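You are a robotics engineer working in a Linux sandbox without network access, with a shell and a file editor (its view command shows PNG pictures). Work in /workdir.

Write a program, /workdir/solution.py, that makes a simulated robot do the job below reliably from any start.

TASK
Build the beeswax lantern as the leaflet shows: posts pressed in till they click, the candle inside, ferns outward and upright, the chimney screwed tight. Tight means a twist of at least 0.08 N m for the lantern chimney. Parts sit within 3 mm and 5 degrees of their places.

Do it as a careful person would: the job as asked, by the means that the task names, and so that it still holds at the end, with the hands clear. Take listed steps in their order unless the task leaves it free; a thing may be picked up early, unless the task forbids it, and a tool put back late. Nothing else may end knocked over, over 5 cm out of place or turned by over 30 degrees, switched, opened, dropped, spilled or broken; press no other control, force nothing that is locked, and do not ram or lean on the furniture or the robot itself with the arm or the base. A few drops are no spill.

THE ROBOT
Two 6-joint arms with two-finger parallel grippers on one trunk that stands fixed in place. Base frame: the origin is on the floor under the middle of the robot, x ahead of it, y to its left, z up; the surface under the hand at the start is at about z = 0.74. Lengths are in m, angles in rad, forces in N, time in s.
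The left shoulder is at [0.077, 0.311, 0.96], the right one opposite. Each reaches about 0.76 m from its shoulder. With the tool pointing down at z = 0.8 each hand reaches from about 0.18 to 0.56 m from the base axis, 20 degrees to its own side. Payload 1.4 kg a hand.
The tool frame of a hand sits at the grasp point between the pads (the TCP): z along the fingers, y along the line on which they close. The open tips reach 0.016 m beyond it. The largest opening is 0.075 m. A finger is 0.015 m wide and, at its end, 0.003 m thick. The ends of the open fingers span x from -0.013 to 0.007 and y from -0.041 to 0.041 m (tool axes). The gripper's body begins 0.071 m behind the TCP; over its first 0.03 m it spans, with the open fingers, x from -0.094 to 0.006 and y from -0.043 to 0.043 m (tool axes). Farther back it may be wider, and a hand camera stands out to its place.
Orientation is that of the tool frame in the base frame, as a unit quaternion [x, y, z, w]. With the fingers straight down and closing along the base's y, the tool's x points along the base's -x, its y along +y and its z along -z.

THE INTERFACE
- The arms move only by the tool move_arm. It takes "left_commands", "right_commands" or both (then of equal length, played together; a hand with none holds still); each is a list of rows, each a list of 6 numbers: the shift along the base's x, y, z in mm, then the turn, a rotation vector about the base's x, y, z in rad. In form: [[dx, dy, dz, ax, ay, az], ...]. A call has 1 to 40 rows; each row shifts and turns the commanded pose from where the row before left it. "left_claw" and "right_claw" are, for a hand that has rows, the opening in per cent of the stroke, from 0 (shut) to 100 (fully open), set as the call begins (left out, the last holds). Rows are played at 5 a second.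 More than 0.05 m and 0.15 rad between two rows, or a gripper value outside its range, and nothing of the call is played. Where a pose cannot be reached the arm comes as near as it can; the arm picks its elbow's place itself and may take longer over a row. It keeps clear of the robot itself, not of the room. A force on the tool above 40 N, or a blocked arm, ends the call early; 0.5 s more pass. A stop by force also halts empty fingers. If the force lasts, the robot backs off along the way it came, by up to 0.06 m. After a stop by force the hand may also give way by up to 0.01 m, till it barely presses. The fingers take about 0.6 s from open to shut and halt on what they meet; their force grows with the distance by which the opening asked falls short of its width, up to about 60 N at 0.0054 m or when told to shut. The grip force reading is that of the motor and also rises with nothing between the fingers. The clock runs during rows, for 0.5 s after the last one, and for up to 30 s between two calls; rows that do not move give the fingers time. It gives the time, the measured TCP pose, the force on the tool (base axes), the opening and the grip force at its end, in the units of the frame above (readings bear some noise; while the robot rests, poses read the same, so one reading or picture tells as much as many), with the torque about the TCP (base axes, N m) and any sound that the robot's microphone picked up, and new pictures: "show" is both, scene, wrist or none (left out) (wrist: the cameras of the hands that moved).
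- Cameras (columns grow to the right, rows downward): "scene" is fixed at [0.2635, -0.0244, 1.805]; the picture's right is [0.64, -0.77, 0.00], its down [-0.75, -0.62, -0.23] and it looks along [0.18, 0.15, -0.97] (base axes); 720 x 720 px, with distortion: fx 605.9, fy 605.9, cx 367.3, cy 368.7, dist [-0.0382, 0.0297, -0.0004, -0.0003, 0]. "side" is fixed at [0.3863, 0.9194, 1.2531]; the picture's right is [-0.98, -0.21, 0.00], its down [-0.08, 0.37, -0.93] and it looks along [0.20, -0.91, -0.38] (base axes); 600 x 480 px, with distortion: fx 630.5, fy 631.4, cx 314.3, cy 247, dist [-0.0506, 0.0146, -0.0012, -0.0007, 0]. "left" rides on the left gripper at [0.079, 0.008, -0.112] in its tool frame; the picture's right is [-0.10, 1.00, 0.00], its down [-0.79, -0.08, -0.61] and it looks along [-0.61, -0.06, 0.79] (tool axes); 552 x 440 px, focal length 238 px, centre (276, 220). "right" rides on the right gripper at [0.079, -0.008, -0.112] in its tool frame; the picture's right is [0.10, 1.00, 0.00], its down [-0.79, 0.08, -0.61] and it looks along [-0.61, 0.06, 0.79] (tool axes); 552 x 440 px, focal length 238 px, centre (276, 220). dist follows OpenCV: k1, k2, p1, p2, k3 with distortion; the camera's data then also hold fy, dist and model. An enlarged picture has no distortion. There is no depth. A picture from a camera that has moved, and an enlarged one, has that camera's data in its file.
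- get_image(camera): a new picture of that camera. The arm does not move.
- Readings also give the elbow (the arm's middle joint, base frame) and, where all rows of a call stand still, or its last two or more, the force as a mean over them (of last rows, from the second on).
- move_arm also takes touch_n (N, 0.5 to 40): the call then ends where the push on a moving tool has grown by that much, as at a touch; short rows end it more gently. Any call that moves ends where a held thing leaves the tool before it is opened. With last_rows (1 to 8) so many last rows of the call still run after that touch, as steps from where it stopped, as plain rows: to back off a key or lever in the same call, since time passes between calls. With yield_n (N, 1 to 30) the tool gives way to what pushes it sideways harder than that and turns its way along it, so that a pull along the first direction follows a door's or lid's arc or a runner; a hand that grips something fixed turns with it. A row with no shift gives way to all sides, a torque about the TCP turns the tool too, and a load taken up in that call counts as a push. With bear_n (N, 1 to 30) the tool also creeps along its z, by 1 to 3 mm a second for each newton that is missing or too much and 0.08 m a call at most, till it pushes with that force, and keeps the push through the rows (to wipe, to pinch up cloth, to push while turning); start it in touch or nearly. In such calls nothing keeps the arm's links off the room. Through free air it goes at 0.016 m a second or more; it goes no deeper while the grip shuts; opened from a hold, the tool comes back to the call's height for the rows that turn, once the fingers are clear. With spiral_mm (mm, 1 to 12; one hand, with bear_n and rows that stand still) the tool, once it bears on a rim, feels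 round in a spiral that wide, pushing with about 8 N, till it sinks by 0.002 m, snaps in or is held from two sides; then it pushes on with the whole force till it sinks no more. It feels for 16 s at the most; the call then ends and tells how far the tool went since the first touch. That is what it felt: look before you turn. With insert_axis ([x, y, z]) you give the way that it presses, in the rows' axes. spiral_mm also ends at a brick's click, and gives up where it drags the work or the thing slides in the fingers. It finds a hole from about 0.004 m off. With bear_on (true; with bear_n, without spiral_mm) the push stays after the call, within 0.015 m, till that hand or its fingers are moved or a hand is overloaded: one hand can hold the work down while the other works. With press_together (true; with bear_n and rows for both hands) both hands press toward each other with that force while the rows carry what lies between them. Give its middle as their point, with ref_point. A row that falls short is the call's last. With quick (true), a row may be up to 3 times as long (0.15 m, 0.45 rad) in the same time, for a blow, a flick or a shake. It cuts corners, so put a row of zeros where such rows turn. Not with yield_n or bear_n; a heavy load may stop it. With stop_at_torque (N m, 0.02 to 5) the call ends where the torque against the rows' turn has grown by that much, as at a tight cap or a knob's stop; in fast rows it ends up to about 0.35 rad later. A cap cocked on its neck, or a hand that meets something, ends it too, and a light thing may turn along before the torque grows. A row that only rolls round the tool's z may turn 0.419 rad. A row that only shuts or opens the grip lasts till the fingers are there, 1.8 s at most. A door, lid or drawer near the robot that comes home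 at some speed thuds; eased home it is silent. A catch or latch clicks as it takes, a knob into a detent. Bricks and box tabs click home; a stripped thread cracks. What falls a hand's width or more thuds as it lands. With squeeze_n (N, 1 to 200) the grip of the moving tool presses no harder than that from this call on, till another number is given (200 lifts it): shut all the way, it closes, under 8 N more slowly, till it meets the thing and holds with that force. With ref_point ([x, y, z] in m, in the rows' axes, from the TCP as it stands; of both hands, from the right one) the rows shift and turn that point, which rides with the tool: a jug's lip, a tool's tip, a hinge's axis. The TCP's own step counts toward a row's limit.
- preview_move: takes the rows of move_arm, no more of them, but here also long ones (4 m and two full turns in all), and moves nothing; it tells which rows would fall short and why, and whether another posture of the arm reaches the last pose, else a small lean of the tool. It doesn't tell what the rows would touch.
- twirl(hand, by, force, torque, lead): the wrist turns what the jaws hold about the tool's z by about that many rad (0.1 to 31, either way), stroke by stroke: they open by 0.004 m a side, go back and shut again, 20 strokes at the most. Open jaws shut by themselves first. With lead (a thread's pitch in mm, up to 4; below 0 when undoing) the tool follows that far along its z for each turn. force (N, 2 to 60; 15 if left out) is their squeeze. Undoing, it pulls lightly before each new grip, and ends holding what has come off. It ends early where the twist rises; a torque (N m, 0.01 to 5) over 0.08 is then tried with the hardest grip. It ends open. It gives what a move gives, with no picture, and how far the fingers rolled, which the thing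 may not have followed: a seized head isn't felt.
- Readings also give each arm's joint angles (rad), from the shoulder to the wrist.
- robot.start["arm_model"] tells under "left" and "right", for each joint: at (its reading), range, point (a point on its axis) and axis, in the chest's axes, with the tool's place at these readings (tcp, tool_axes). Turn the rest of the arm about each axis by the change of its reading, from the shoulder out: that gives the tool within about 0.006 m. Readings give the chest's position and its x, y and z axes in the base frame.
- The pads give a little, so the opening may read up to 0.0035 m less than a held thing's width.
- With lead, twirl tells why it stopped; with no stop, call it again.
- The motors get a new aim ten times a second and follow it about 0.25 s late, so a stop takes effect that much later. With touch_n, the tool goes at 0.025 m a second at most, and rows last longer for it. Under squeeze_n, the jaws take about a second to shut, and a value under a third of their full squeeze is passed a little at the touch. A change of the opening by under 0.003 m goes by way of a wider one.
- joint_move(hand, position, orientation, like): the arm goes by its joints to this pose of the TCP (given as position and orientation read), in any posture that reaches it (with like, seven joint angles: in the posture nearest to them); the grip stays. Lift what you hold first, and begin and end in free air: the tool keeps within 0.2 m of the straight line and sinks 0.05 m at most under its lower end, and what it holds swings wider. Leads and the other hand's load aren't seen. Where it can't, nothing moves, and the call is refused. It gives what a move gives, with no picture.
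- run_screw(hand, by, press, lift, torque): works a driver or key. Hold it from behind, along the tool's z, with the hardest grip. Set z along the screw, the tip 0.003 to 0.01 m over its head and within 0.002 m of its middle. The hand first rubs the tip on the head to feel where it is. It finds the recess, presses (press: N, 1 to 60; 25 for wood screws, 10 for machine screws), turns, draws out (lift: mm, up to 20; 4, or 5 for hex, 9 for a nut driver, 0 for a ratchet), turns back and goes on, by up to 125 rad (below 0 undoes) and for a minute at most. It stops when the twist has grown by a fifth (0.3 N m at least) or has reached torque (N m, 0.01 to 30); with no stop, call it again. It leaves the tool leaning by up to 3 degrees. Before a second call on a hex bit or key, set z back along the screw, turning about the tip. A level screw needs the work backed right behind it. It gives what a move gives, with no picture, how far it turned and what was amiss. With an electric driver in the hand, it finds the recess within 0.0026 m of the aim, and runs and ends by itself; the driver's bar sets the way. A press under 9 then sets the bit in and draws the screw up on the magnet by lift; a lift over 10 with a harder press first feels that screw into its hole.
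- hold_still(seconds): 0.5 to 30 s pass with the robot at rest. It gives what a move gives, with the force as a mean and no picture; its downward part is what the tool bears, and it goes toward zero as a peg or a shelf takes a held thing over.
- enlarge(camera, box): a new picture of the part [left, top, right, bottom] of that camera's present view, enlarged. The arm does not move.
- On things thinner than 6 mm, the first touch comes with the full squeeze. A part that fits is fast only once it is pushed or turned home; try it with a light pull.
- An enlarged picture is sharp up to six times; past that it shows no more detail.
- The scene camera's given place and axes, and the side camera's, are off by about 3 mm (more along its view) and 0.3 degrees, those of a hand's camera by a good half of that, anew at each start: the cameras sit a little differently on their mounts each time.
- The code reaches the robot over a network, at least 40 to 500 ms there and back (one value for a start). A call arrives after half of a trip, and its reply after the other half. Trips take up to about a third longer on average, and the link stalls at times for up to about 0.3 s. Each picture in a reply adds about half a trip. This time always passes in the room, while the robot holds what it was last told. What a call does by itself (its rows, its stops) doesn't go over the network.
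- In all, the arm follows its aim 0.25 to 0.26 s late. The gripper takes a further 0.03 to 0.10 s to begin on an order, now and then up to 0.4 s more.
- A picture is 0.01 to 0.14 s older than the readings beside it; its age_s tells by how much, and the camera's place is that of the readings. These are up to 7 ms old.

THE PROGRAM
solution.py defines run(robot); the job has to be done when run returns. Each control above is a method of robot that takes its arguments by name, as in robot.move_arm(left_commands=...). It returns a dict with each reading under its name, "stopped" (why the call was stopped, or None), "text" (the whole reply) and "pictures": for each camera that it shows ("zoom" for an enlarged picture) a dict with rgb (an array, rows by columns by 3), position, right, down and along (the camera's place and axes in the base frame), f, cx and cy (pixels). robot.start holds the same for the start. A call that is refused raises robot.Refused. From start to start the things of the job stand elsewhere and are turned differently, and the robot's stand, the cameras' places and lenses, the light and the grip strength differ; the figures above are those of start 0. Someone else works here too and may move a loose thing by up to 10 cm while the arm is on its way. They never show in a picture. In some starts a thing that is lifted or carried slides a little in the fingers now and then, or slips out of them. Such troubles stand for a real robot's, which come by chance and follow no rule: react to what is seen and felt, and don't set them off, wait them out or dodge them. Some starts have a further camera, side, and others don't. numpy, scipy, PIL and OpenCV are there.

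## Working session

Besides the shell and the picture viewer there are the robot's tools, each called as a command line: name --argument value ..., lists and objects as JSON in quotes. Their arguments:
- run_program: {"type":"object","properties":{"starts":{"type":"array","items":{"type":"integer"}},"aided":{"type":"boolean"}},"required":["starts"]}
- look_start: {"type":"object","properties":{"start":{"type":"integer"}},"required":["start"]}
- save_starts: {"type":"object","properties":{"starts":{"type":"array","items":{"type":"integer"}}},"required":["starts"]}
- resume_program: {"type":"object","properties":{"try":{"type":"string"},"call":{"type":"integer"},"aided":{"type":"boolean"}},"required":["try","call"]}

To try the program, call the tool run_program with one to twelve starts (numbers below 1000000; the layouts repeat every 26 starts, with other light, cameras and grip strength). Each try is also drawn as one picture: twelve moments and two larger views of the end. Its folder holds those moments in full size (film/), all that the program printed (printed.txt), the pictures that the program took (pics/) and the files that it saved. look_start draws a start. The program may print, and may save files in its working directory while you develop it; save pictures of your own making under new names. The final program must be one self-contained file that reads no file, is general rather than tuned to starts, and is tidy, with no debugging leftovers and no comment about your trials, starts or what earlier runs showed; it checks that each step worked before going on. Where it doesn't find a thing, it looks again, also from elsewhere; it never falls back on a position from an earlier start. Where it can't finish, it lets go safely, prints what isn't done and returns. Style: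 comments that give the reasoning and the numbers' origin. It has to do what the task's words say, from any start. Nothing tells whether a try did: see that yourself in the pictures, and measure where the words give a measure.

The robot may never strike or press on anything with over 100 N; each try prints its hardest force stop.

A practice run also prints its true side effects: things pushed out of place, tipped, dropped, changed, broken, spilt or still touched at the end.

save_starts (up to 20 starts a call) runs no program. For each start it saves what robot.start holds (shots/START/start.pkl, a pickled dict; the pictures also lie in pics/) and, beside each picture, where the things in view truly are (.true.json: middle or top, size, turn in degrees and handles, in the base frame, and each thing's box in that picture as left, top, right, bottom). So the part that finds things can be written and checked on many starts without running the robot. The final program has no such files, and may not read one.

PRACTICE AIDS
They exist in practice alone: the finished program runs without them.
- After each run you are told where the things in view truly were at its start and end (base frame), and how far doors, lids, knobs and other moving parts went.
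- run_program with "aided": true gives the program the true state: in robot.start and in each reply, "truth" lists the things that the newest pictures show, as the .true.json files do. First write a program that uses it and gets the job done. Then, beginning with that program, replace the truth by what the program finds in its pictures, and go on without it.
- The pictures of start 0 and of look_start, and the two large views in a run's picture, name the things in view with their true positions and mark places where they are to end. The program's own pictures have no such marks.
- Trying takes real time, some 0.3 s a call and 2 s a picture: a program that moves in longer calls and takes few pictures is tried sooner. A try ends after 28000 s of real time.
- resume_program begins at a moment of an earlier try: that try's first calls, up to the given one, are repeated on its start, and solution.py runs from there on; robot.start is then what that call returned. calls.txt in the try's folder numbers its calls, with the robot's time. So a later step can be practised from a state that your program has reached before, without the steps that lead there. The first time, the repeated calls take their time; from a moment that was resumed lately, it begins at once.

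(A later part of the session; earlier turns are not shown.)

```bash
cd /workdir && ls && wc -l src/*.py && cat aid.py lib.py ed.py peek.sh seg.sh
```

```text
__pycache__
aid.py
dev.py
dims.py
ed.py
exp.py
jl.py
k0.py
kin.py
lib.py
old
peek.sh
pics
runs
s2.py
seg.sh
shots
solution.py
src
start0
sumry.py
sumry.txt
t1.py
t10.py
t11.py
t12.py
t13.py
t14.py
t15.py
t16.py
t17.py
t18.py
t19.py
t2.py
t20.py
t21.py
t22.py
t23.py
t24.py
t25.py
t26.py
t3.py
t4.py
t5.py
t6.py
t7.py
t8.py
t9.py
v
    12 src/00_head.py
   177 src/10_geometry.py
   127 src/20_shapes.py
   175 src/25_parts.py
   325 src/30_vision.py
   121 src/35_survey.py
   242 src/40_hand.py
   117 src/50_paths.py
   495 src/70_work.py
   293 src/80_job.py
  2084 total
"""Development only: world from the truth, logging, drawing of fits, checkpoints."""
import sys; sys.path.insert(0,'/workdir')
from lib import *
import lib,re,functools,traceback,s2
CWD=os.getcwd()
def start_number():
    return int(re.search(r'start(\d+)',CWD).group(1))
def truth_now():
    os.chdir('/workdir'); T=s2.truth(start_number()%26); os.chdir(CWD); return T
def world_from_truth(bench,T):
    d=dict(truth_poses(T)); th=bench.things
    for n in ('base','post holder','pane holder','roof','candle','chimney'):
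        if n in d: th.append(Body(n,d[n]))
    for k in range(4):
        th.append(Body('post',shift((k-1.5)*0.048,0,0.008),bench.all('post holder')[0]))
        th.append(Body('pane',shift(0,(k-1.5)*0.04,0.006),bench.all('pane holder')[0]))
def extra(r): return [l for l in r['text'].split('\n') if not any(l.startswith(k) for k in('left_','right_','chest','t:','stops so far','left joints','right joints'))]
def rep(h,tag=''):
    print('  '*DEPTH[0]+'#%d'%h.robot.n,h.name[0],tag,(h.T[:3,3]*1000).round(1),'lag',((h.q-h.aim())*1000).round().astype(int),'F',h.force,'w',h.opening,h.reply[h.name+'_grip_force'],extra(h.reply) or '',flush=True)
COUNT=[0]; DEPTH=[0]; OPT=dict(draw=True,dump=True,mute=0)
def _hand_state(s): return {k:v for k,v in s.__dict__.items() if k not in('robot','reply')}
Hand.__getstate__=_hand_state
def _view_state(s): return dict(s.__dict__,maps={},image=s.image.round().clip(0,255).astype(np.uint8))
def _view_set(s,d): s.__dict__.update(d,image=d['image'].astype(np.float32))
View.__getstate__=_view_state; View.__setstate__=_view_set
def draw(fit,tag='',scale=1.6):
    COUNT[0]+=1
    if OPT['draw']: sheet([overlay(v,fit,scale) for v in fit.views],'fit%03d.jpg'%COUNT[0],2)
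    if OPT['dump']: pickle.dump(fit,open('fit%03d.pkl'%COUNT[0],'wb'))
    kinds={}
    for b in fit.bodies: kinds.setdefault(b.kind,[]).append(b)
    print('  '*DEPTH[0]+'fit',COUNT[0],tag,' '.join('%s %.2f/%d'%(k,*fit.support(v)) for k,v in kinds.items()),'|',' '.join('%s %s'%(getattr(f,'kind','f'),(fit.change(f)*1000).round(1).tolist()) for f in fit.frames if abs(fit.change(f)).max()>0.0003),flush=True)
def off(a,b): return (step_of(inverse(b)@a)*1000).round(1)
INFIT=[0]
def _wrapfit(name):
    f=getattr(Fit,name)
    @functools.wraps(f)
    def g(s,*a,**k):
        INFIT[0]+=1
        try: r=f(s,*a,**k)
        finally: INFIT[0]-=1
        if not INFIT[0] and TRACE[0] and not OPT['mute']: draw(s,name)
        return r
    setattr(Fit,name,g)
TRACE=[False]
def _short(a):
    if isinstance(a,Hand): return a.name
    if isinstance(a,Body): return a.kind
    if isinstance(a,Grip): return 'grip(tilt %.0f)'%(np.degrees(np.arctan2(a.tool[2,0]*-1,-a.tool[2,2])))
    if isinstance(a,(float,int,str,bool)): return str(round(a,4) if isinstance(a,float) else a)
    if isinstance(a,np.ndarray) and a.shape==(4,4): return str((a[:3,3]*1000).round().astype(int))
    if isinstance(a,tuple): return '('+','.join(map(_short,a))+')'
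    return '.'
def _wrapstep(cls,name):
    f=getattr(cls,name)
    @functools.wraps(f)
    def g(s,*a,**k):
        print('  '*DEPTH[0]+'> %s(%s) #%d'%(name,','.join(map(_short,a)),s.robot.n),flush=True); DEPTH[0]+=1
        try:
            r=f(s,*a,**k)
            if r is not None: print('  '*DEPTH[0]+'=',_short(r))
            if name in('press','sight') and a[0].held: print('  '*DEPTH[0]+'off',off(a[0].held.world(),a[1].world()))
            return r
        except Trouble as e:
            print('  '*DEPTH[0]+'!! TROUBLE',e,flush=True); raise
        finally: DEPTH[0]-=1
    setattr(cls,name,g)
def trace():
    TRACE[0]=True; sys.stdout=open('out.txt','w')
    _wrapfit('refine'); _wrapfit('locate')
    quiet={'other','all','family','screens','obstacles','strain','above','seats','park','apart_from','limbs','skin','nearest_hand','overviews','unmounted','vacant','steps','free_spots','choose','lower','pairing','site'}|set(getattr(lib,'QUIET',()))
    for cls in Job.__mro__[:-1]:
        for name,f in list(cls.__dict__.items()):
            if callable(f) and not name.startswith('_') and name not in quiet: _wrapstep(cls,name)
    find=Chart.find; match=Chart.match
    def fi(s,t,*a):
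        OPT['mute']+=1; r=find(s,t,*a); OPT['mute']-=1; print('  '*DEPTH[0]+'FIND',t.kind,round(r,2),_short(t.T),round(yaw_of(t.T)/DEG),flush=True); return r
    def ma(s,t,*a):
        OPT['mute']+=1; r=match(s,t,*a); OPT['mute']-=1
        if not OPT['mute'] and r[0]: print('  '*DEPTH[0]+'MATCH',t.kind,round(r[0],2),_short(t.T),round(yaw_of(t.T)/DEG),flush=True)
        return r
    Chart.find=fi; Chart.match=ma
    play=Hand.play; steer=Hand.steer; ins=[0]
    def p(s,*a,**k):
        r=play(s,*a,**k)
        if not ins[0] or extra(s.reply): rep(s,'claw %.3f'%k['claw'] if k.get('claw') is not None else '')
        return r
    def st(s,frame,goal,*a,**k):
        n=s.robot.n; ins[0]+=1
        try: r=steer(s,frame,goal,*a,**k)
        finally: ins[0]-=1
        if s.robot.n>n: print('  '*DEPTH[0]+'steer',r,s.robot.n-n,off(frame.world(),goal))
        return r
    Hand.play=p; Hand.steer=st
def checkpoint(job,name):
    h=job.hands[0]; h.wait(1)
    pickle.dump({k:v for k,v in job.__dict__.items() if k!='robot'},open('state_%s.pkl'%name,'wb')); print('CHECKPOINT',name,job.robot.n,time.strftime('%H:%M:%S'),flush=True)
def restore(robot,path):
    job=Job.__new__(Job); job.__dict__.update(pickle.load(open('/workdir/runs/'+path,'rb'))); job.robot=robot; job.__dict__.setdefault('lookout',None)
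    for h in job.hands:
        h.robot=robot; h.note(robot.start); h.__dict__.setdefault('misplaced',[]); h.regain_command()
    if not job.all('trunk'): job.things.append(Body('trunk',np.eye(4)))
    for t in job.things:
        if t.kind in SHAPES: t.shape=SHAPES[t.kind]
    return job
def devrun(robot,state=None):
    r=Log(robot)
    j=restore(r,state) if state else Job(r)
    try:
        for k,step in enumerate(j.steps()):
            if k<getattr(j,'at',0): continue
            j.at=k
            if k: checkpoint(j,str(k))
            j.attempt(step)
        print('ALL DONE'); print('ALL DONE',r.n,file=sys.__stdout__)
    except Trouble as t: print('GAVE UP',t); print('GAVE UP',step.__name__,t,file=sys.__stdout__)
    except Exception: traceback.print_exc(file=sys.stdout); sys.stdout.flush(); raise
    for h in j.hands: j.park(h)
    sys.stdout.flush()
"""Loads the parts of the program into one namespace, with drawing aids."""
import glob as _g
for _f in sorted(_g.glob('/workdir/src/*.py')): exec(compile(open(_f).read(),_f,'exec'))
from dev import Log,load,pic,sheet
import os,json,pickle,time
def overlay(view,sets,scale=2,crop=None):
    sets=getattr(sets,'sets',sets)
    im=cv2.resize(view.image.clip(0,255).astype(np.uint8)[:,:,::-1],None,fx=scale,fy=scale,interpolation=cv2.INTER_CUBIC)
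    im=(255*(im/255.)**0.7).astype(np.uint8)
    for e in sets:
        if e.view is not view: continue
        e.place()
        ok=(abs(e.misses())<np.maximum(0.8,0.0004*view.f/e.depth))&(e.strength>0.3) if len(e.found)==len(e.pixels) else np.zeros(len(e.pixels),bool)
        for p,n,o in zip(e.pixels,e.normals,ok):
            t=np.array([n[1],-n[0]])*2.5; c=p*scale-0.5
            cv2.line(im,tuple(((c-t)*16).astype(int)),tuple(((c+t)*16).astype(int)),(0,255,0) if o else (255,0,255),1,cv2.LINE_AA,4)
    if crop is not None: im=im[int(crop[1]*scale):int(crop[3]*scale),int(crop[0]*scale):int(crop[2]*scale)]
    return im
def runpics(run):
    """log entries with their pictures attached"""
    L=load(run); files=sorted(_g.glob(run+'/pics/*.png'),key=lambda f:int(os.path.basename(f).split('_')[0]))
    groups={}
    for f in files: groups.setdefault(int(os.path.basename(f).split('_')[0]),[]).append(f)
    keys=sorted(groups); k=0
    for e in L:
        if e[3]['pictures']:
            for f in groups[keys[k]]:
                c=os.path.basename(f)[:-4].split('_')[1]
                if c in e[3]['pictures']: e[3]['pictures'][c]['file']=f
            k+=1
    return L
def getpic(p):
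    p=dict(p); p['rgb']=cv2.imread(p['file'])[:,:,::-1].copy(); return p
NAMES={'lantern base':'base','lantern post':'post','beeswax pane':'pane','lantern roof':'roof','votive candle':'candle','lantern chimney':'chimney','post holder':'post holder','pane holder':'pane holder'}
def truth_poses(T):
    return [(NAMES[x['name']],standing(x['centre'][0],x['centre'][1],x['yaw']*DEG,x['foot_top_z'][0])) for x in T if x['name'] in NAMES]
def edit(f,*pairs):
    s=open(f).read()
    for a,b in pairs:
        assert s.count(a)==1,(f,a,s.count(a))
        s=s.replace(a,b)
    open(f,'w').write(s)
#!/bin/bash
# peek.sh RUN PATTERN : lines of a run's trace
grep -E "$2" runs/$1/out.txt | sed 's/^ *//; s/  */ /g; s/\[ /[/g' | cut -c1-${3:-150}
#!/bin/bash
# seg.sh RUN PATTERN BEFORE [nth] [width] [after]: the lines before the nth match
n=$(grep -nE "$2" runs/$1/out.txt | sed -n "${4:-1}p" | cut -d: -f1)
sed -n "$((n>$3?n-$3:1)),$((n+${6:-0}))p" runs/$1/out.txt | sed 's/^ *//; s/  */ /g; s/\[ /[/g; s/lag \[[^]]*\] //' | cut -c1-${5:-150}
```

```bash
cd /workdir && cat src/00_head.py src/10_geometry.py src/20_shapes.py src/25_parts.py
```

```text
"""Builds the beeswax lantern."""
import itertools
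import math

import cv2
import numpy as np
from numpy.linalg import norm
from scipy.linalg import block_diag
from scipy.spatial import ConvexHull
from scipy.spatial.transform import Rotation


# ---------------------------------------------------------------------------
# Poses and the arms' kinematics
# ---------------------------------------------------------------------------
TABLE = 0.74
SIDE = {"left": 1.0, "right": -1.0}
OTHER = {"left": "right", "right": "left"}
DEG = np.pi / 180
UPRIGHT = np.array([0.0, 0.0, 1.0])
POINT_DOWN = np.diag([-1.0, 1.0, -1.0])     # the tool's axes with the fingers down

# Link lengths and joint ranges as robot.start["arm_model"] gives them.
UPPER_ARM = 0.264
FOREARM = np.hypot(0.245, 0.06)
FOREARM_BEND = np.arctan2(0.06, 0.245)
WRIST_DROP = 0.074
WRIST_TO_TCP = np.array([0.044, 0.0, 0.1663])
JOINT_LOW = np.array([-2.583, -1.536, 0.035, -1.536, 0.035, -2.059])
JOINT_HIGH = np.array([3.019, 2.059, 3.054, 1.536, 3.107, 2.059])


def rot_x(a):
    c, s = math.cos(a), math.sin(a)
    return np.array([[1, 0, 0], [0, c, -s], [0, s, c]])


def rot_y(a):
    c, s = math.cos(a), math.sin(a)
    return np.array([[c, 0, s], [0, 1, 0], [-s, 0, c]])


def rot_z(a):
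    c, s = math.cos(a), math.sin(a)
    return np.array([[c, -s, 0], [s, c, 0], [0, 0, 1]])


def rotation(vector):
    return cv2.Rodrigues(np.asarray(vector, float))[0]


def rotation_vector(R):
    return Rotation.from_matrix(R).as_rotvec()


def pose(R=None, p=(0, 0, 0)):
    T = np.eye(4)
    if R is not None:
        T[:3, :3] = R
    T[:3, 3] = p
    return T


def shift(x=0.0, y=0.0, z=0.0):
    return pose(None, (x, y, z))


def standing(x, y, yaw, z=TABLE):
    return pose(rot_z(yaw), (x, y, z))


def inverse(T):
    return pose(T[:3, :3].T, -T[:3, :3].T @ T[:3, 3])


def apply(T, points):
    return np.asarray(points) @ T[:3, :3].T + T[:3, 3]


def nudge(step):
    """The pose of a small step: three shifts, then a rotation vector."""
    return pose(rotation(step[3:]), step[:3])


def step_of(T):
    return np.concatenate([T[:3, 3], rotation_vector(T[:3, :3])])


def gap(A, B):
    """Distance and angle between two poses."""
    return norm(A[:3, 3] - B[:3, 3]), norm(rotation_vector(A[:3, :3].T @ B[:3, :3]))


def between(A, B, part):
    turn = rotation_vector(B[:3, :3] @ A[:3, :3].T)
    return pose(rotation(turn * part) @ A[:3, :3], A[:3, 3] + (B[:3, 3] - A[:3, 3]) * part)


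def yaw_of(T):
    return math.atan2(T[1, 0] - T[0, 1], T[0, 0] + T[1, 1])


def lean_of(T):
    return math.acos(min(1.0, max(-1.0, T[2, 2])))


def wrap(angle, period=2 * np.pi):
    return (angle + period / 2) % period - period / 2


def unit(v):
    return v / np.maximum(norm(v, axis=-1, keepdims=True), 1e-12)


def tool_axes(heading, tilt):
    """Fingers tilted from straight down toward `heading`; they close level."""
    return rot_z(heading) @ rot_y(-tilt) @ POINT_DOWN


def shoulder(hand):
    return np.array([0.06, 0.3 * SIDE[hand], 0.96])


def bearing(hand, point):
    d = np.asarray(point)[:2] - shoulder(hand)[:2]
    return math.atan2(d[1], d[0])


def chain(hand, q):
    """The tool's pose, and a point on and the direction of each joint's axis."""
    s = SIDE[hand]
    R1 = rot_z(-s * q[0])
    p2 = shoulder(hand) + R1[:, 0] * 0.02
    R2 = R1 @ rot_y(q[1])
    p3 = p2 + R2[:, 2] * UPPER_ARM
    R3 = R2 @ rot_y(q[2] - np.pi / 2)
    p4 = p3 + R3 @ (0.245, 0, 0.06)
    R4 = R3 @ rot_y(q[3] - np.pi / 2)
    p5 = p4 - R4[:, 2] * WRIST_DROP
    R5 = R4 @ rot_x(s * (q[4] - np.pi / 2))
    R = R5 @ rot_z(s * q[5]) @ POINT_DOWN
    points = np.array([shoulder(hand), p2, p3, p4, p5, p5])
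    axes = np.array([-s * UPRIGHT, R1[:, 1], R1[:, 1], R1[:, 1], s * R4[:, 0], s * R5[:, 2]])
    return pose(R, p5 + R @ WRIST_TO_TCP), points, axes


def forward(hand, q):
    return chain(hand, q)[0]


def jacobian(hand, q):
    """The TCP's shift and turn (base axes) for each joint's turn."""
    T, points, axes = chain(hand, q)
    return np.vstack([np.cross(axes, T[:3, 3] - points).T, axes.T])


def solve_joints(hand, T):
    """Joint angles (elbow up) for a tool pose, and the reach to spare in m."""
    s, R = SIDE[hand], T[:3, :3]
    w = T[:3, 3] - R @ WRIST_TO_TCP - shoulder(hand)
    swing = math.atan2(w[1], w[0])
    M = rot_z(-swing) @ R @ POINT_DOWN
    pitch = math.atan2(M[0, 2], M[2, 2])
    sway = -math.asin(min(1.0, max(-1.0, M[1, 2])))
    roll = math.atan2(M[1, 0], M[1, 1])
    r = math.hypot(w[0], w[1]) - 0.02 + WRIST_DROP * math.sin(pitch)
    z = w[2] + WRIST_DROP * math.cos(pitch)
    d = math.hypot(r, z)
    bend = math.acos(min(1.0, max(-1.0, (d * d - UPPER_ARM ** 2 - FOREARM ** 2) / (2 * UPPER_ARM * FOREARM))))
    q2 = math.atan2(r, z) - math.atan2(FOREARM * math.sin(bend), UPPER_ARM + FOREARM * math.cos(bend))
    q3 = bend + FOREARM_BEND
    q = np.array([-s * swing, q2, q3, pitch - q2 - q3 + np.pi, s * sway + np.pi / 2, s * roll])
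    return q, UPPER_ARM + FOREARM - d


def within_range(q):
    """The nearest joint angles inside the ranges, with the elbow not quite straight."""
    low = np.maximum(JOINT_LOW, (-np.inf, -np.inf, FOREARM_BEND + 0.1, -np.inf, -np.inf, -np.inf))
    return np.clip(q, low + 0.01, JOINT_HIGH - 0.01)


def ease_of(q, spare):
    """How far joint angles lie inside the arm's range, in rad; below 0 is out of reach.

    0.1 m of spare reach counts as 1 rad.
    """
    return min((q - JOINT_LOW).min(), (JOINT_HIGH - q).min(), spare * 10)


# ---------------------------------------------------------------------------
# Shapes: convex solids that hide things, and the edges that a picture shows
# ---------------------------------------------------------------------------
class Solid:
    """A convex body, as its corners and the planes round it."""

    def __init__(self, corners, planes=None):
        self.corners = np.asarray(corners, float)
        if planes is None:
            planes = np.unique(ConvexHull(self.corners).equations.round(6), axis=0)
        self.planes = planes
        self.middle = self.corners.mean(0)
        self.radius = norm(self.corners - self.middle, axis=1).max()

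    def moved(self, T):
        normals = self.planes[:, :3] @ T[:3, :3].T
        return Solid(apply(T, self.corners), np.c_[normals, self.planes[:, 3] - normals @ T[:3, 3]])

    def hides(self, eye, points, grow):
        """Whether the way from the eye to each point leads through the solid."""
        rays = points - eye
        length = norm(rays, axis=1)
        to_middle = self.middle - eye
        along = rays @ to_middle / length
        reach = self.radius + max(grow, 0) * 2
        near = (to_middle @ to_middle - along ** 2 < reach ** 2) & (along - reach < length)
        hidden = np.zeros(len(points), bool)
        if near.any():
            rate = rays[near] @ self.planes[:, :3].T
            rate[rate == 0] = 1e-12
            t = -(self.planes[:, :3] @ eye + self.planes[:, 3] - grow) / rate
            enter = np.where(rate < 0, t, 0).max(1)
            leave = np.where(rate > 0, t, 1).min(1)
            hidden[near] = enter < np.minimum(leave, 1)
        return hidden


def block(x, y, z):
    return Solid(list(itertools.product(x, y, z)))


def ring_points(radius, z, count, centre=(0, 0)):
    a = np.arange(count) * 2 * np.pi / count
    return np.c_[centre[0] + radius * np.cos(a), centre[1] + radius * np.sin(a), np.full(count, z)]


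def drum(r0, z0, r1, z1, count=16):
    return Solid(np.vstack([ring_points(r0, z0, count), ring_points(r1, z1, count)]))


class Shape:
    """Edges as points with their direction, round flanks, solids, and bounds to keep clear of."""

    def __init__(self):
        self.points = np.zeros((0, 3))
        self.tangents = np.zeros((0, 3))
        self.weights = np.zeros(0)
        self.flanks = []
        self.solids = []
        self.bounds = []

    def bound(self, x, y, z, T=np.eye(4)):
        ends = np.array([x, y, z], float)
        self.bounds.append((T @ shift(*ends.mean(1)), abs(ends[:, 1] - ends[:, 0]) / 2))
        return self

    def skin(self, spacing=0.012):
        """Points spread over the surfaces of the bounds."""
        points = []
        for T, half in self.bounds:
            grid = np.array(list(itertools.product(*[np.linspace(-h, h, math.ceil(2 * h / spacing) + 1) for h in half])))
            points.append(apply(T, grid[(abs(grid) >= half - 1e-9).any(1)]))
        return np.vstack(points)

    def _add(self, points, tangents, weight):
        self.points = np.vstack([self.points, points])
        self.tangents = np.vstack([self.tangents, np.broadcast_to(tangents, points.shape)])
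        self.weights = np.append(self.weights, np.broadcast_to(weight, len(points)))

    def line(self, a, b, spacing, weight=1.0):
        a, b = np.asarray(a, float), np.asarray(b, float)
        count = max(1, round(norm(b - a) / spacing))
        self._add(a + np.outer((np.arange(count) + 0.5) / count, b - a), unit(b - a), weight)

    def rectangle(self, x, y, z, spacing, weight=1.0):
        corners = [(x[0], y[0], z), (x[1], y[0], z), (x[1], y[1], z), (x[0], y[1], z)]
        for k in range(4):
            self.line(corners[k - 1], corners[k], spacing, weight)

    def circle(self, radius, z, count, centre=(0, 0), weight=1.0):
        spokes = ring_points(1, 0, count)
        self._add(ring_points(radius, z, count, centre), np.cross(UPRIGHT, spokes), weight)

    def box(self, x, y, z, spacing, foot=1.0):
        """A block with its edges; `foot` weighs those that a shadow may blur."""
        self.solids.append(block(x, y, z))
        self.rectangle(x, y, z[1], spacing)
        if foot:
            self.rectangle(x, y, z[0], spacing, foot)
        for cx, cy in itertools.product(x, y):
            self.line((cx, cy, z[0]), (cx, cy, z[1]), spacing)

    def flank(self, radius, z0, z1, count):
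        """An upright cylinder's two outlines, which depend on the viewpoint."""
        self.flanks.append((np.eye(4), radius, z0 + (np.arange(count) + 0.5) / count * (z1 - z0)))

    def include(self, other, T):
        self._add(apply(T, other.points), other.tangents @ T[:3, :3].T, other.weights)
        self.flanks += [(T @ F, radius, heights) for F, radius, heights in other.flanks]
        self.solids += [solid.moved(T) for solid in other.solids]
        self.bounds += [(T @ B, half) for B, half in other.bounds]
        return self

    def edges_from(self, eye):
        """Points, directions and weights of the edges, seen from `eye` (own axes)."""
        points, tangents, weights = [self.points], [self.tangents], [self.weights]
        for F, radius, heights in self.flanks:
            e = apply(inverse(F), eye)
            spread = math.acos(min(1.0, radius / max(math.hypot(e[0], e[1]), 1e-9)))
            for a in math.atan2(e[1], e[0]) + np.array([-spread, spread]):
                line = np.c_[np.full((len(heights), 2), (radius * math.cos(a), radius * math.sin(a))), heights]
                points.append(apply(F, line))
                tangents.append(np.tile(F[:3, 2], (len(heights), 1)))
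                weights.append(np.ones(len(heights)))
        return np.vstack(points), np.vstack(tangents), np.concatenate(weights)


# The parts' sizes in m, measured in enlarged pictures. Each part's origin is
# the middle of its underside, with z up.
CORNERS = [(1, 1), (-1, 1), (-1, -1), (1, -1)]
BASE_HALF, BASE_HEIGHT = 0.07, 0.026
SOCKET_AT = 0.052                   # sockets, pins and the roof's holes, from the middle
SOCKET_MOUTH, WELL_MOUTH, WELL_DEPTH = 0.0075, 0.0235, 0.006
POST_HALF, GROOVE_HALF, GROOVE_DEPTH = 0.0088, 0.0029, 0.005
TENON_HALF, TENON = 0.0058, 0.012
POST_TOP, PIN_TOP, PIN_RADIUS = 0.122, 0.132, 0.003
PANE_HALF, PANE_THICK, PANE_HEIGHT = 0.047, 0.0045, 0.108
ROOF_HALF, ROOF_THICK, RING_TOP = 0.066, 0.010, 0.013
RING_INNER, RING_OUTER = 0.0205, 0.027
CANDLE_RADIUS, CANDLE_HEIGHT = 0.022, 0.05
CHIMNEY_RADIUS, CHIMNEY_HEIGHT = 0.026, 0.044


def span(middle, half):
    return middle - half, middle + half


def base_shape():
    shape = Shape()
    shape.box(span(0, BASE_HALF), span(0, BASE_HALF), (0, BASE_HEIGHT), 0.005, foot=0.5)
    for sx, sy in CORNERS:
        x, y = sx * SOCKET_AT, sy * SOCKET_AT
        shape.rectangle(span(x, SOCKET_MOUTH), span(y, SOCKET_MOUTH), BASE_HEIGHT, 0.004)
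    shape.circle(WELL_MOUTH, BASE_HEIGHT, 28, weight=0.5)
    return shape.bound(span(0, BASE_HALF), span(0, BASE_HALF), (0, BASE_HEIGHT))


def post_shape():
    shape = Shape()
    for sx, sy in CORNERS:
        shape.box(sorted((sx * GROOVE_HALF, sx * POST_HALF)), sorted((sy * GROOVE_HALF, sy * POST_HALF)),
                  (TENON, POST_TOP), 0.008)
    core = span(0, POST_HALF - GROOVE_DEPTH)
    shape.solids.append(block(core, core, (TENON, POST_TOP)))
    shape.box(span(0, TENON_HALF), span(0, TENON_HALF), (0, TENON), 0.004)
    shape.flank(PIN_RADIUS, POST_TOP, PIN_TOP - 0.003, 3)
    shape.bound(span(0, PIN_RADIUS), span(0, PIN_RADIUS), (POST_TOP, PIN_TOP))
    return shape.bound(span(0, POST_HALF), span(0, POST_HALF), (0, POST_TOP))


def pane_shape():
    shape = Shape()
    shape.box(span(0, PANE_HALF), span(0, PANE_THICK / 2), (0, PANE_HEIGHT), 0.005)
    return shape.bound(span(0, PANE_HALF), span(0, PANE_THICK / 2), (0, PANE_HEIGHT))


def roof_shape():
    shape = Shape()
    shape.box(span(0, ROOF_HALF), span(0, ROOF_HALF), (0, ROOF_THICK), 0.005, foot=0.7)
    shape.circle(RING_OUTER, RING_TOP, 32)
    shape.circle(RING_INNER, ROOF_THICK + 0.001, 24, weight=0.5)
    for sx, sy in CORNERS:
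        shape.circle(0.0033, ROOF_THICK, 8, (sx * SOCKET_AT, sy * SOCKET_AT))
    return shape.bound(span(0, ROOF_HALF), span(0, ROOF_HALF), (0, RING_TOP))


def candle_shape():
    shape = Shape()
    shape.solids.append(drum(CANDLE_RADIUS, 0, CANDLE_RADIUS, CANDLE_HEIGHT, 24))
    shape.circle(CANDLE_RADIUS, 0, 32)
    shape.circle(CANDLE_RADIUS, CANDLE_HEIGHT, 32)
    shape.circle(0.0195, CANDLE_HEIGHT, 32, weight=0.5)
    shape.flank(CANDLE_RADIUS, 0, CANDLE_HEIGHT, 12)
    return shape.bound(span(0, CANDLE_RADIUS), span(0, CANDLE_RADIUS), (0, CANDLE_HEIGHT))


def chimney_shape():
    shape = Shape()
    shape.solids += [drum(CHIMNEY_RADIUS, 0.007, CHIMNEY_RADIUS, 0.023, 24), drum(0.025, 0.035, 0.001, CHIMNEY_HEIGHT, 24)]
    shape.circle(CHIMNEY_RADIUS, 0.007, 32)
    shape.circle(CHIMNEY_RADIUS, 0.023, 32)
    shape.circle(0.025, 0.035, 32)
    shape.flank(CHIMNEY_RADIUS, 0.007, 0.023, 8)
    return shape.bound(span(0, CHIMNEY_RADIUS), span(0, CHIMNEY_RADIUS), (0, CHIMNEY_HEIGHT))


def post_holder_shape():
    shape = Shape()
    shape.box(span(0, 0.095), span(0, 0.026), (0, 0.02), 0.006, foot=0.5)
    return shape.bound(span(0, 0.095), span(0, 0.026), (0, 0.02))


def pane_holder_shape():
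    shape = Shape()
    shape.box(span(0, 0.04), span(0, 0.08), (0, 0.026), 0.006, foot=0.5)
    return shape.bound(span(0, 0.04), span(0, 0.08), (0, 0.026))


def rest_shape():
    shape = Shape()
    for x in (-0.035, 0.035):
        shape.box(span(x, 0.006), span(0, 0.05), (0, 0.012), 0.006, foot=0)
    shape.box(span(0, 0.029), span(0, 0.006), (0, 0.012), 0.006, foot=0)
    return shape.bound(span(0, 0.041), span(0, 0.05), (0, 0.012))


def leaflet_shape():
    """A board that leans back by 36 degrees from its lower edge; its bounds have 0.01 m to spare."""
    shape, lean = Shape(), pose(rot_y(36 * DEG))
    extent = (-0.01, 0.04), span(0, 0.225), (0, 0.34)
    shape.solids.append(block((0, 0.002), span(0, 0.21), (0, 0.33)).moved(lean))
    return shape.bound(*extent, lean).bound((0.05, 0.2), span(0, 0.22), (0, 0.1))


def trunk_shape():
    """The robot's slab, the arms' pedestals and the pole, as the scene camera shows them."""
    shape = Shape()
    for extent in [((-0.15, 0.168), span(0, 0.425), (0.84, 0.89)), (span(-0.04, 0.04), span(0, 0.04), (0.89, 1.8)),
                   (span(0.06, 0.045), span(0.3, 0.045), (0.89, 1.0)), (span(0.06, 0.045), span(-0.3, 0.045), (0.89, 1.0))]:
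        shape.bound(*extent)
        shape.solids.append(block(*extent))
    return shape


SHAPES = {"base": base_shape(), "post": post_shape(), "pane": pane_shape(), "roof": roof_shape(),
          "candle": candle_shape(), "chimney": chimney_shape(), "post holder": post_holder_shape(),
          "pane holder": pane_holder_shape(), "roof rest": rest_shape(), "leaflet": leaflet_shape(),
          "trunk": trunk_shape()}


# A finger is a plate that widens toward the tool's -x and thickens outward
# from its tip to the gripper's body: z, its two edges in x, and its thickness,
# as an enlarged picture of the hand shows them.
FINGER_LEVELS = np.array([(-0.072, -0.092, 0.008, 0.025), (-0.062, -0.092, 0.008, 0.025),
                          (-0.040, -0.052, 0.007, 0.016), (-0.012, -0.030, 0.005, 0.007),
                          (0.016, -0.009, 0.003, 0.003)])
FINGER_TIP = 0.016
FULL_OPENING = 0.075


def finger_solids(side):
    slices = [[(x, side * y, z) for x in (x0, x1) for y in (0, thick)] for z, x0, x1, thick in FINGER_LEVELS]
    return [Solid(a + b) for a, b in zip(slices, slices[1:])]


def finger_skin():
    points = []
    for z in np.linspace(-0.066, FINGER_TIP, 11):
        x0, x1, thick = (np.interp(z, FINGER_LEVELS[:, 0], column) for column in FINGER_LEVELS.T[1:])
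        points += [(x, y, z) for x in np.linspace(x0, x1, math.ceil((x1 - x0) / 0.012) + 1) for y in (0, thick)]
    return np.array(points)


def palm_shape():
    """The gripper's body, the wrist behind it and the camera on its rod."""
    shape = Shape()
    for x, y, z in [((-0.094, 0.008), (-0.044, 0.044), (-0.098, -0.071)),
                    ((-0.092, -0.014), (-0.031, 0.031), (-0.2, -0.098)),
                    ((-0.014, 0.07), (-0.01, 0.01), (-0.14, -0.12))]:
        shape.bound(x, y, z)
    shape.solids = [block(*(B[:3, 3, None] + np.outer(half, (-1, 1)))) for B, half in shape.bounds[:2]]
    return shape.bound(span(0, 0.013), span(0, 0.021), (-0.024, 0.002), pose(rot_y(-38 * DEG), (0.079, 0, -0.112)))


FINGERS = {side: finger_solids(side) for side in (1, -1)}
FINGER_SKIN = finger_skin()
PALM = palm_shape()
PALM_SKIN = PALM.skin(0.016)


def gripper_shape(opening):
    shape = Shape().include(PALM, np.eye(4))
    shape.solids += [s.moved(shift(y=side * opening / 2)) for side in FINGERS for s in FINGERS[side]]
    shape.bound((-0.094, 0.008), span(0, opening / 2 + 0.025), (-0.071, -0.03))
    return shape.bound((-0.045, 0.008), span(0, opening / 2 + 0.012), (-0.03, FINGER_TIP))


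def gripper_skin(opening):
    finger = FINGER_SKIN + (0, opening / 2, 0)
    return np.vstack([PALM_SKIN, finger, finger * (1, -1, 1)])
```

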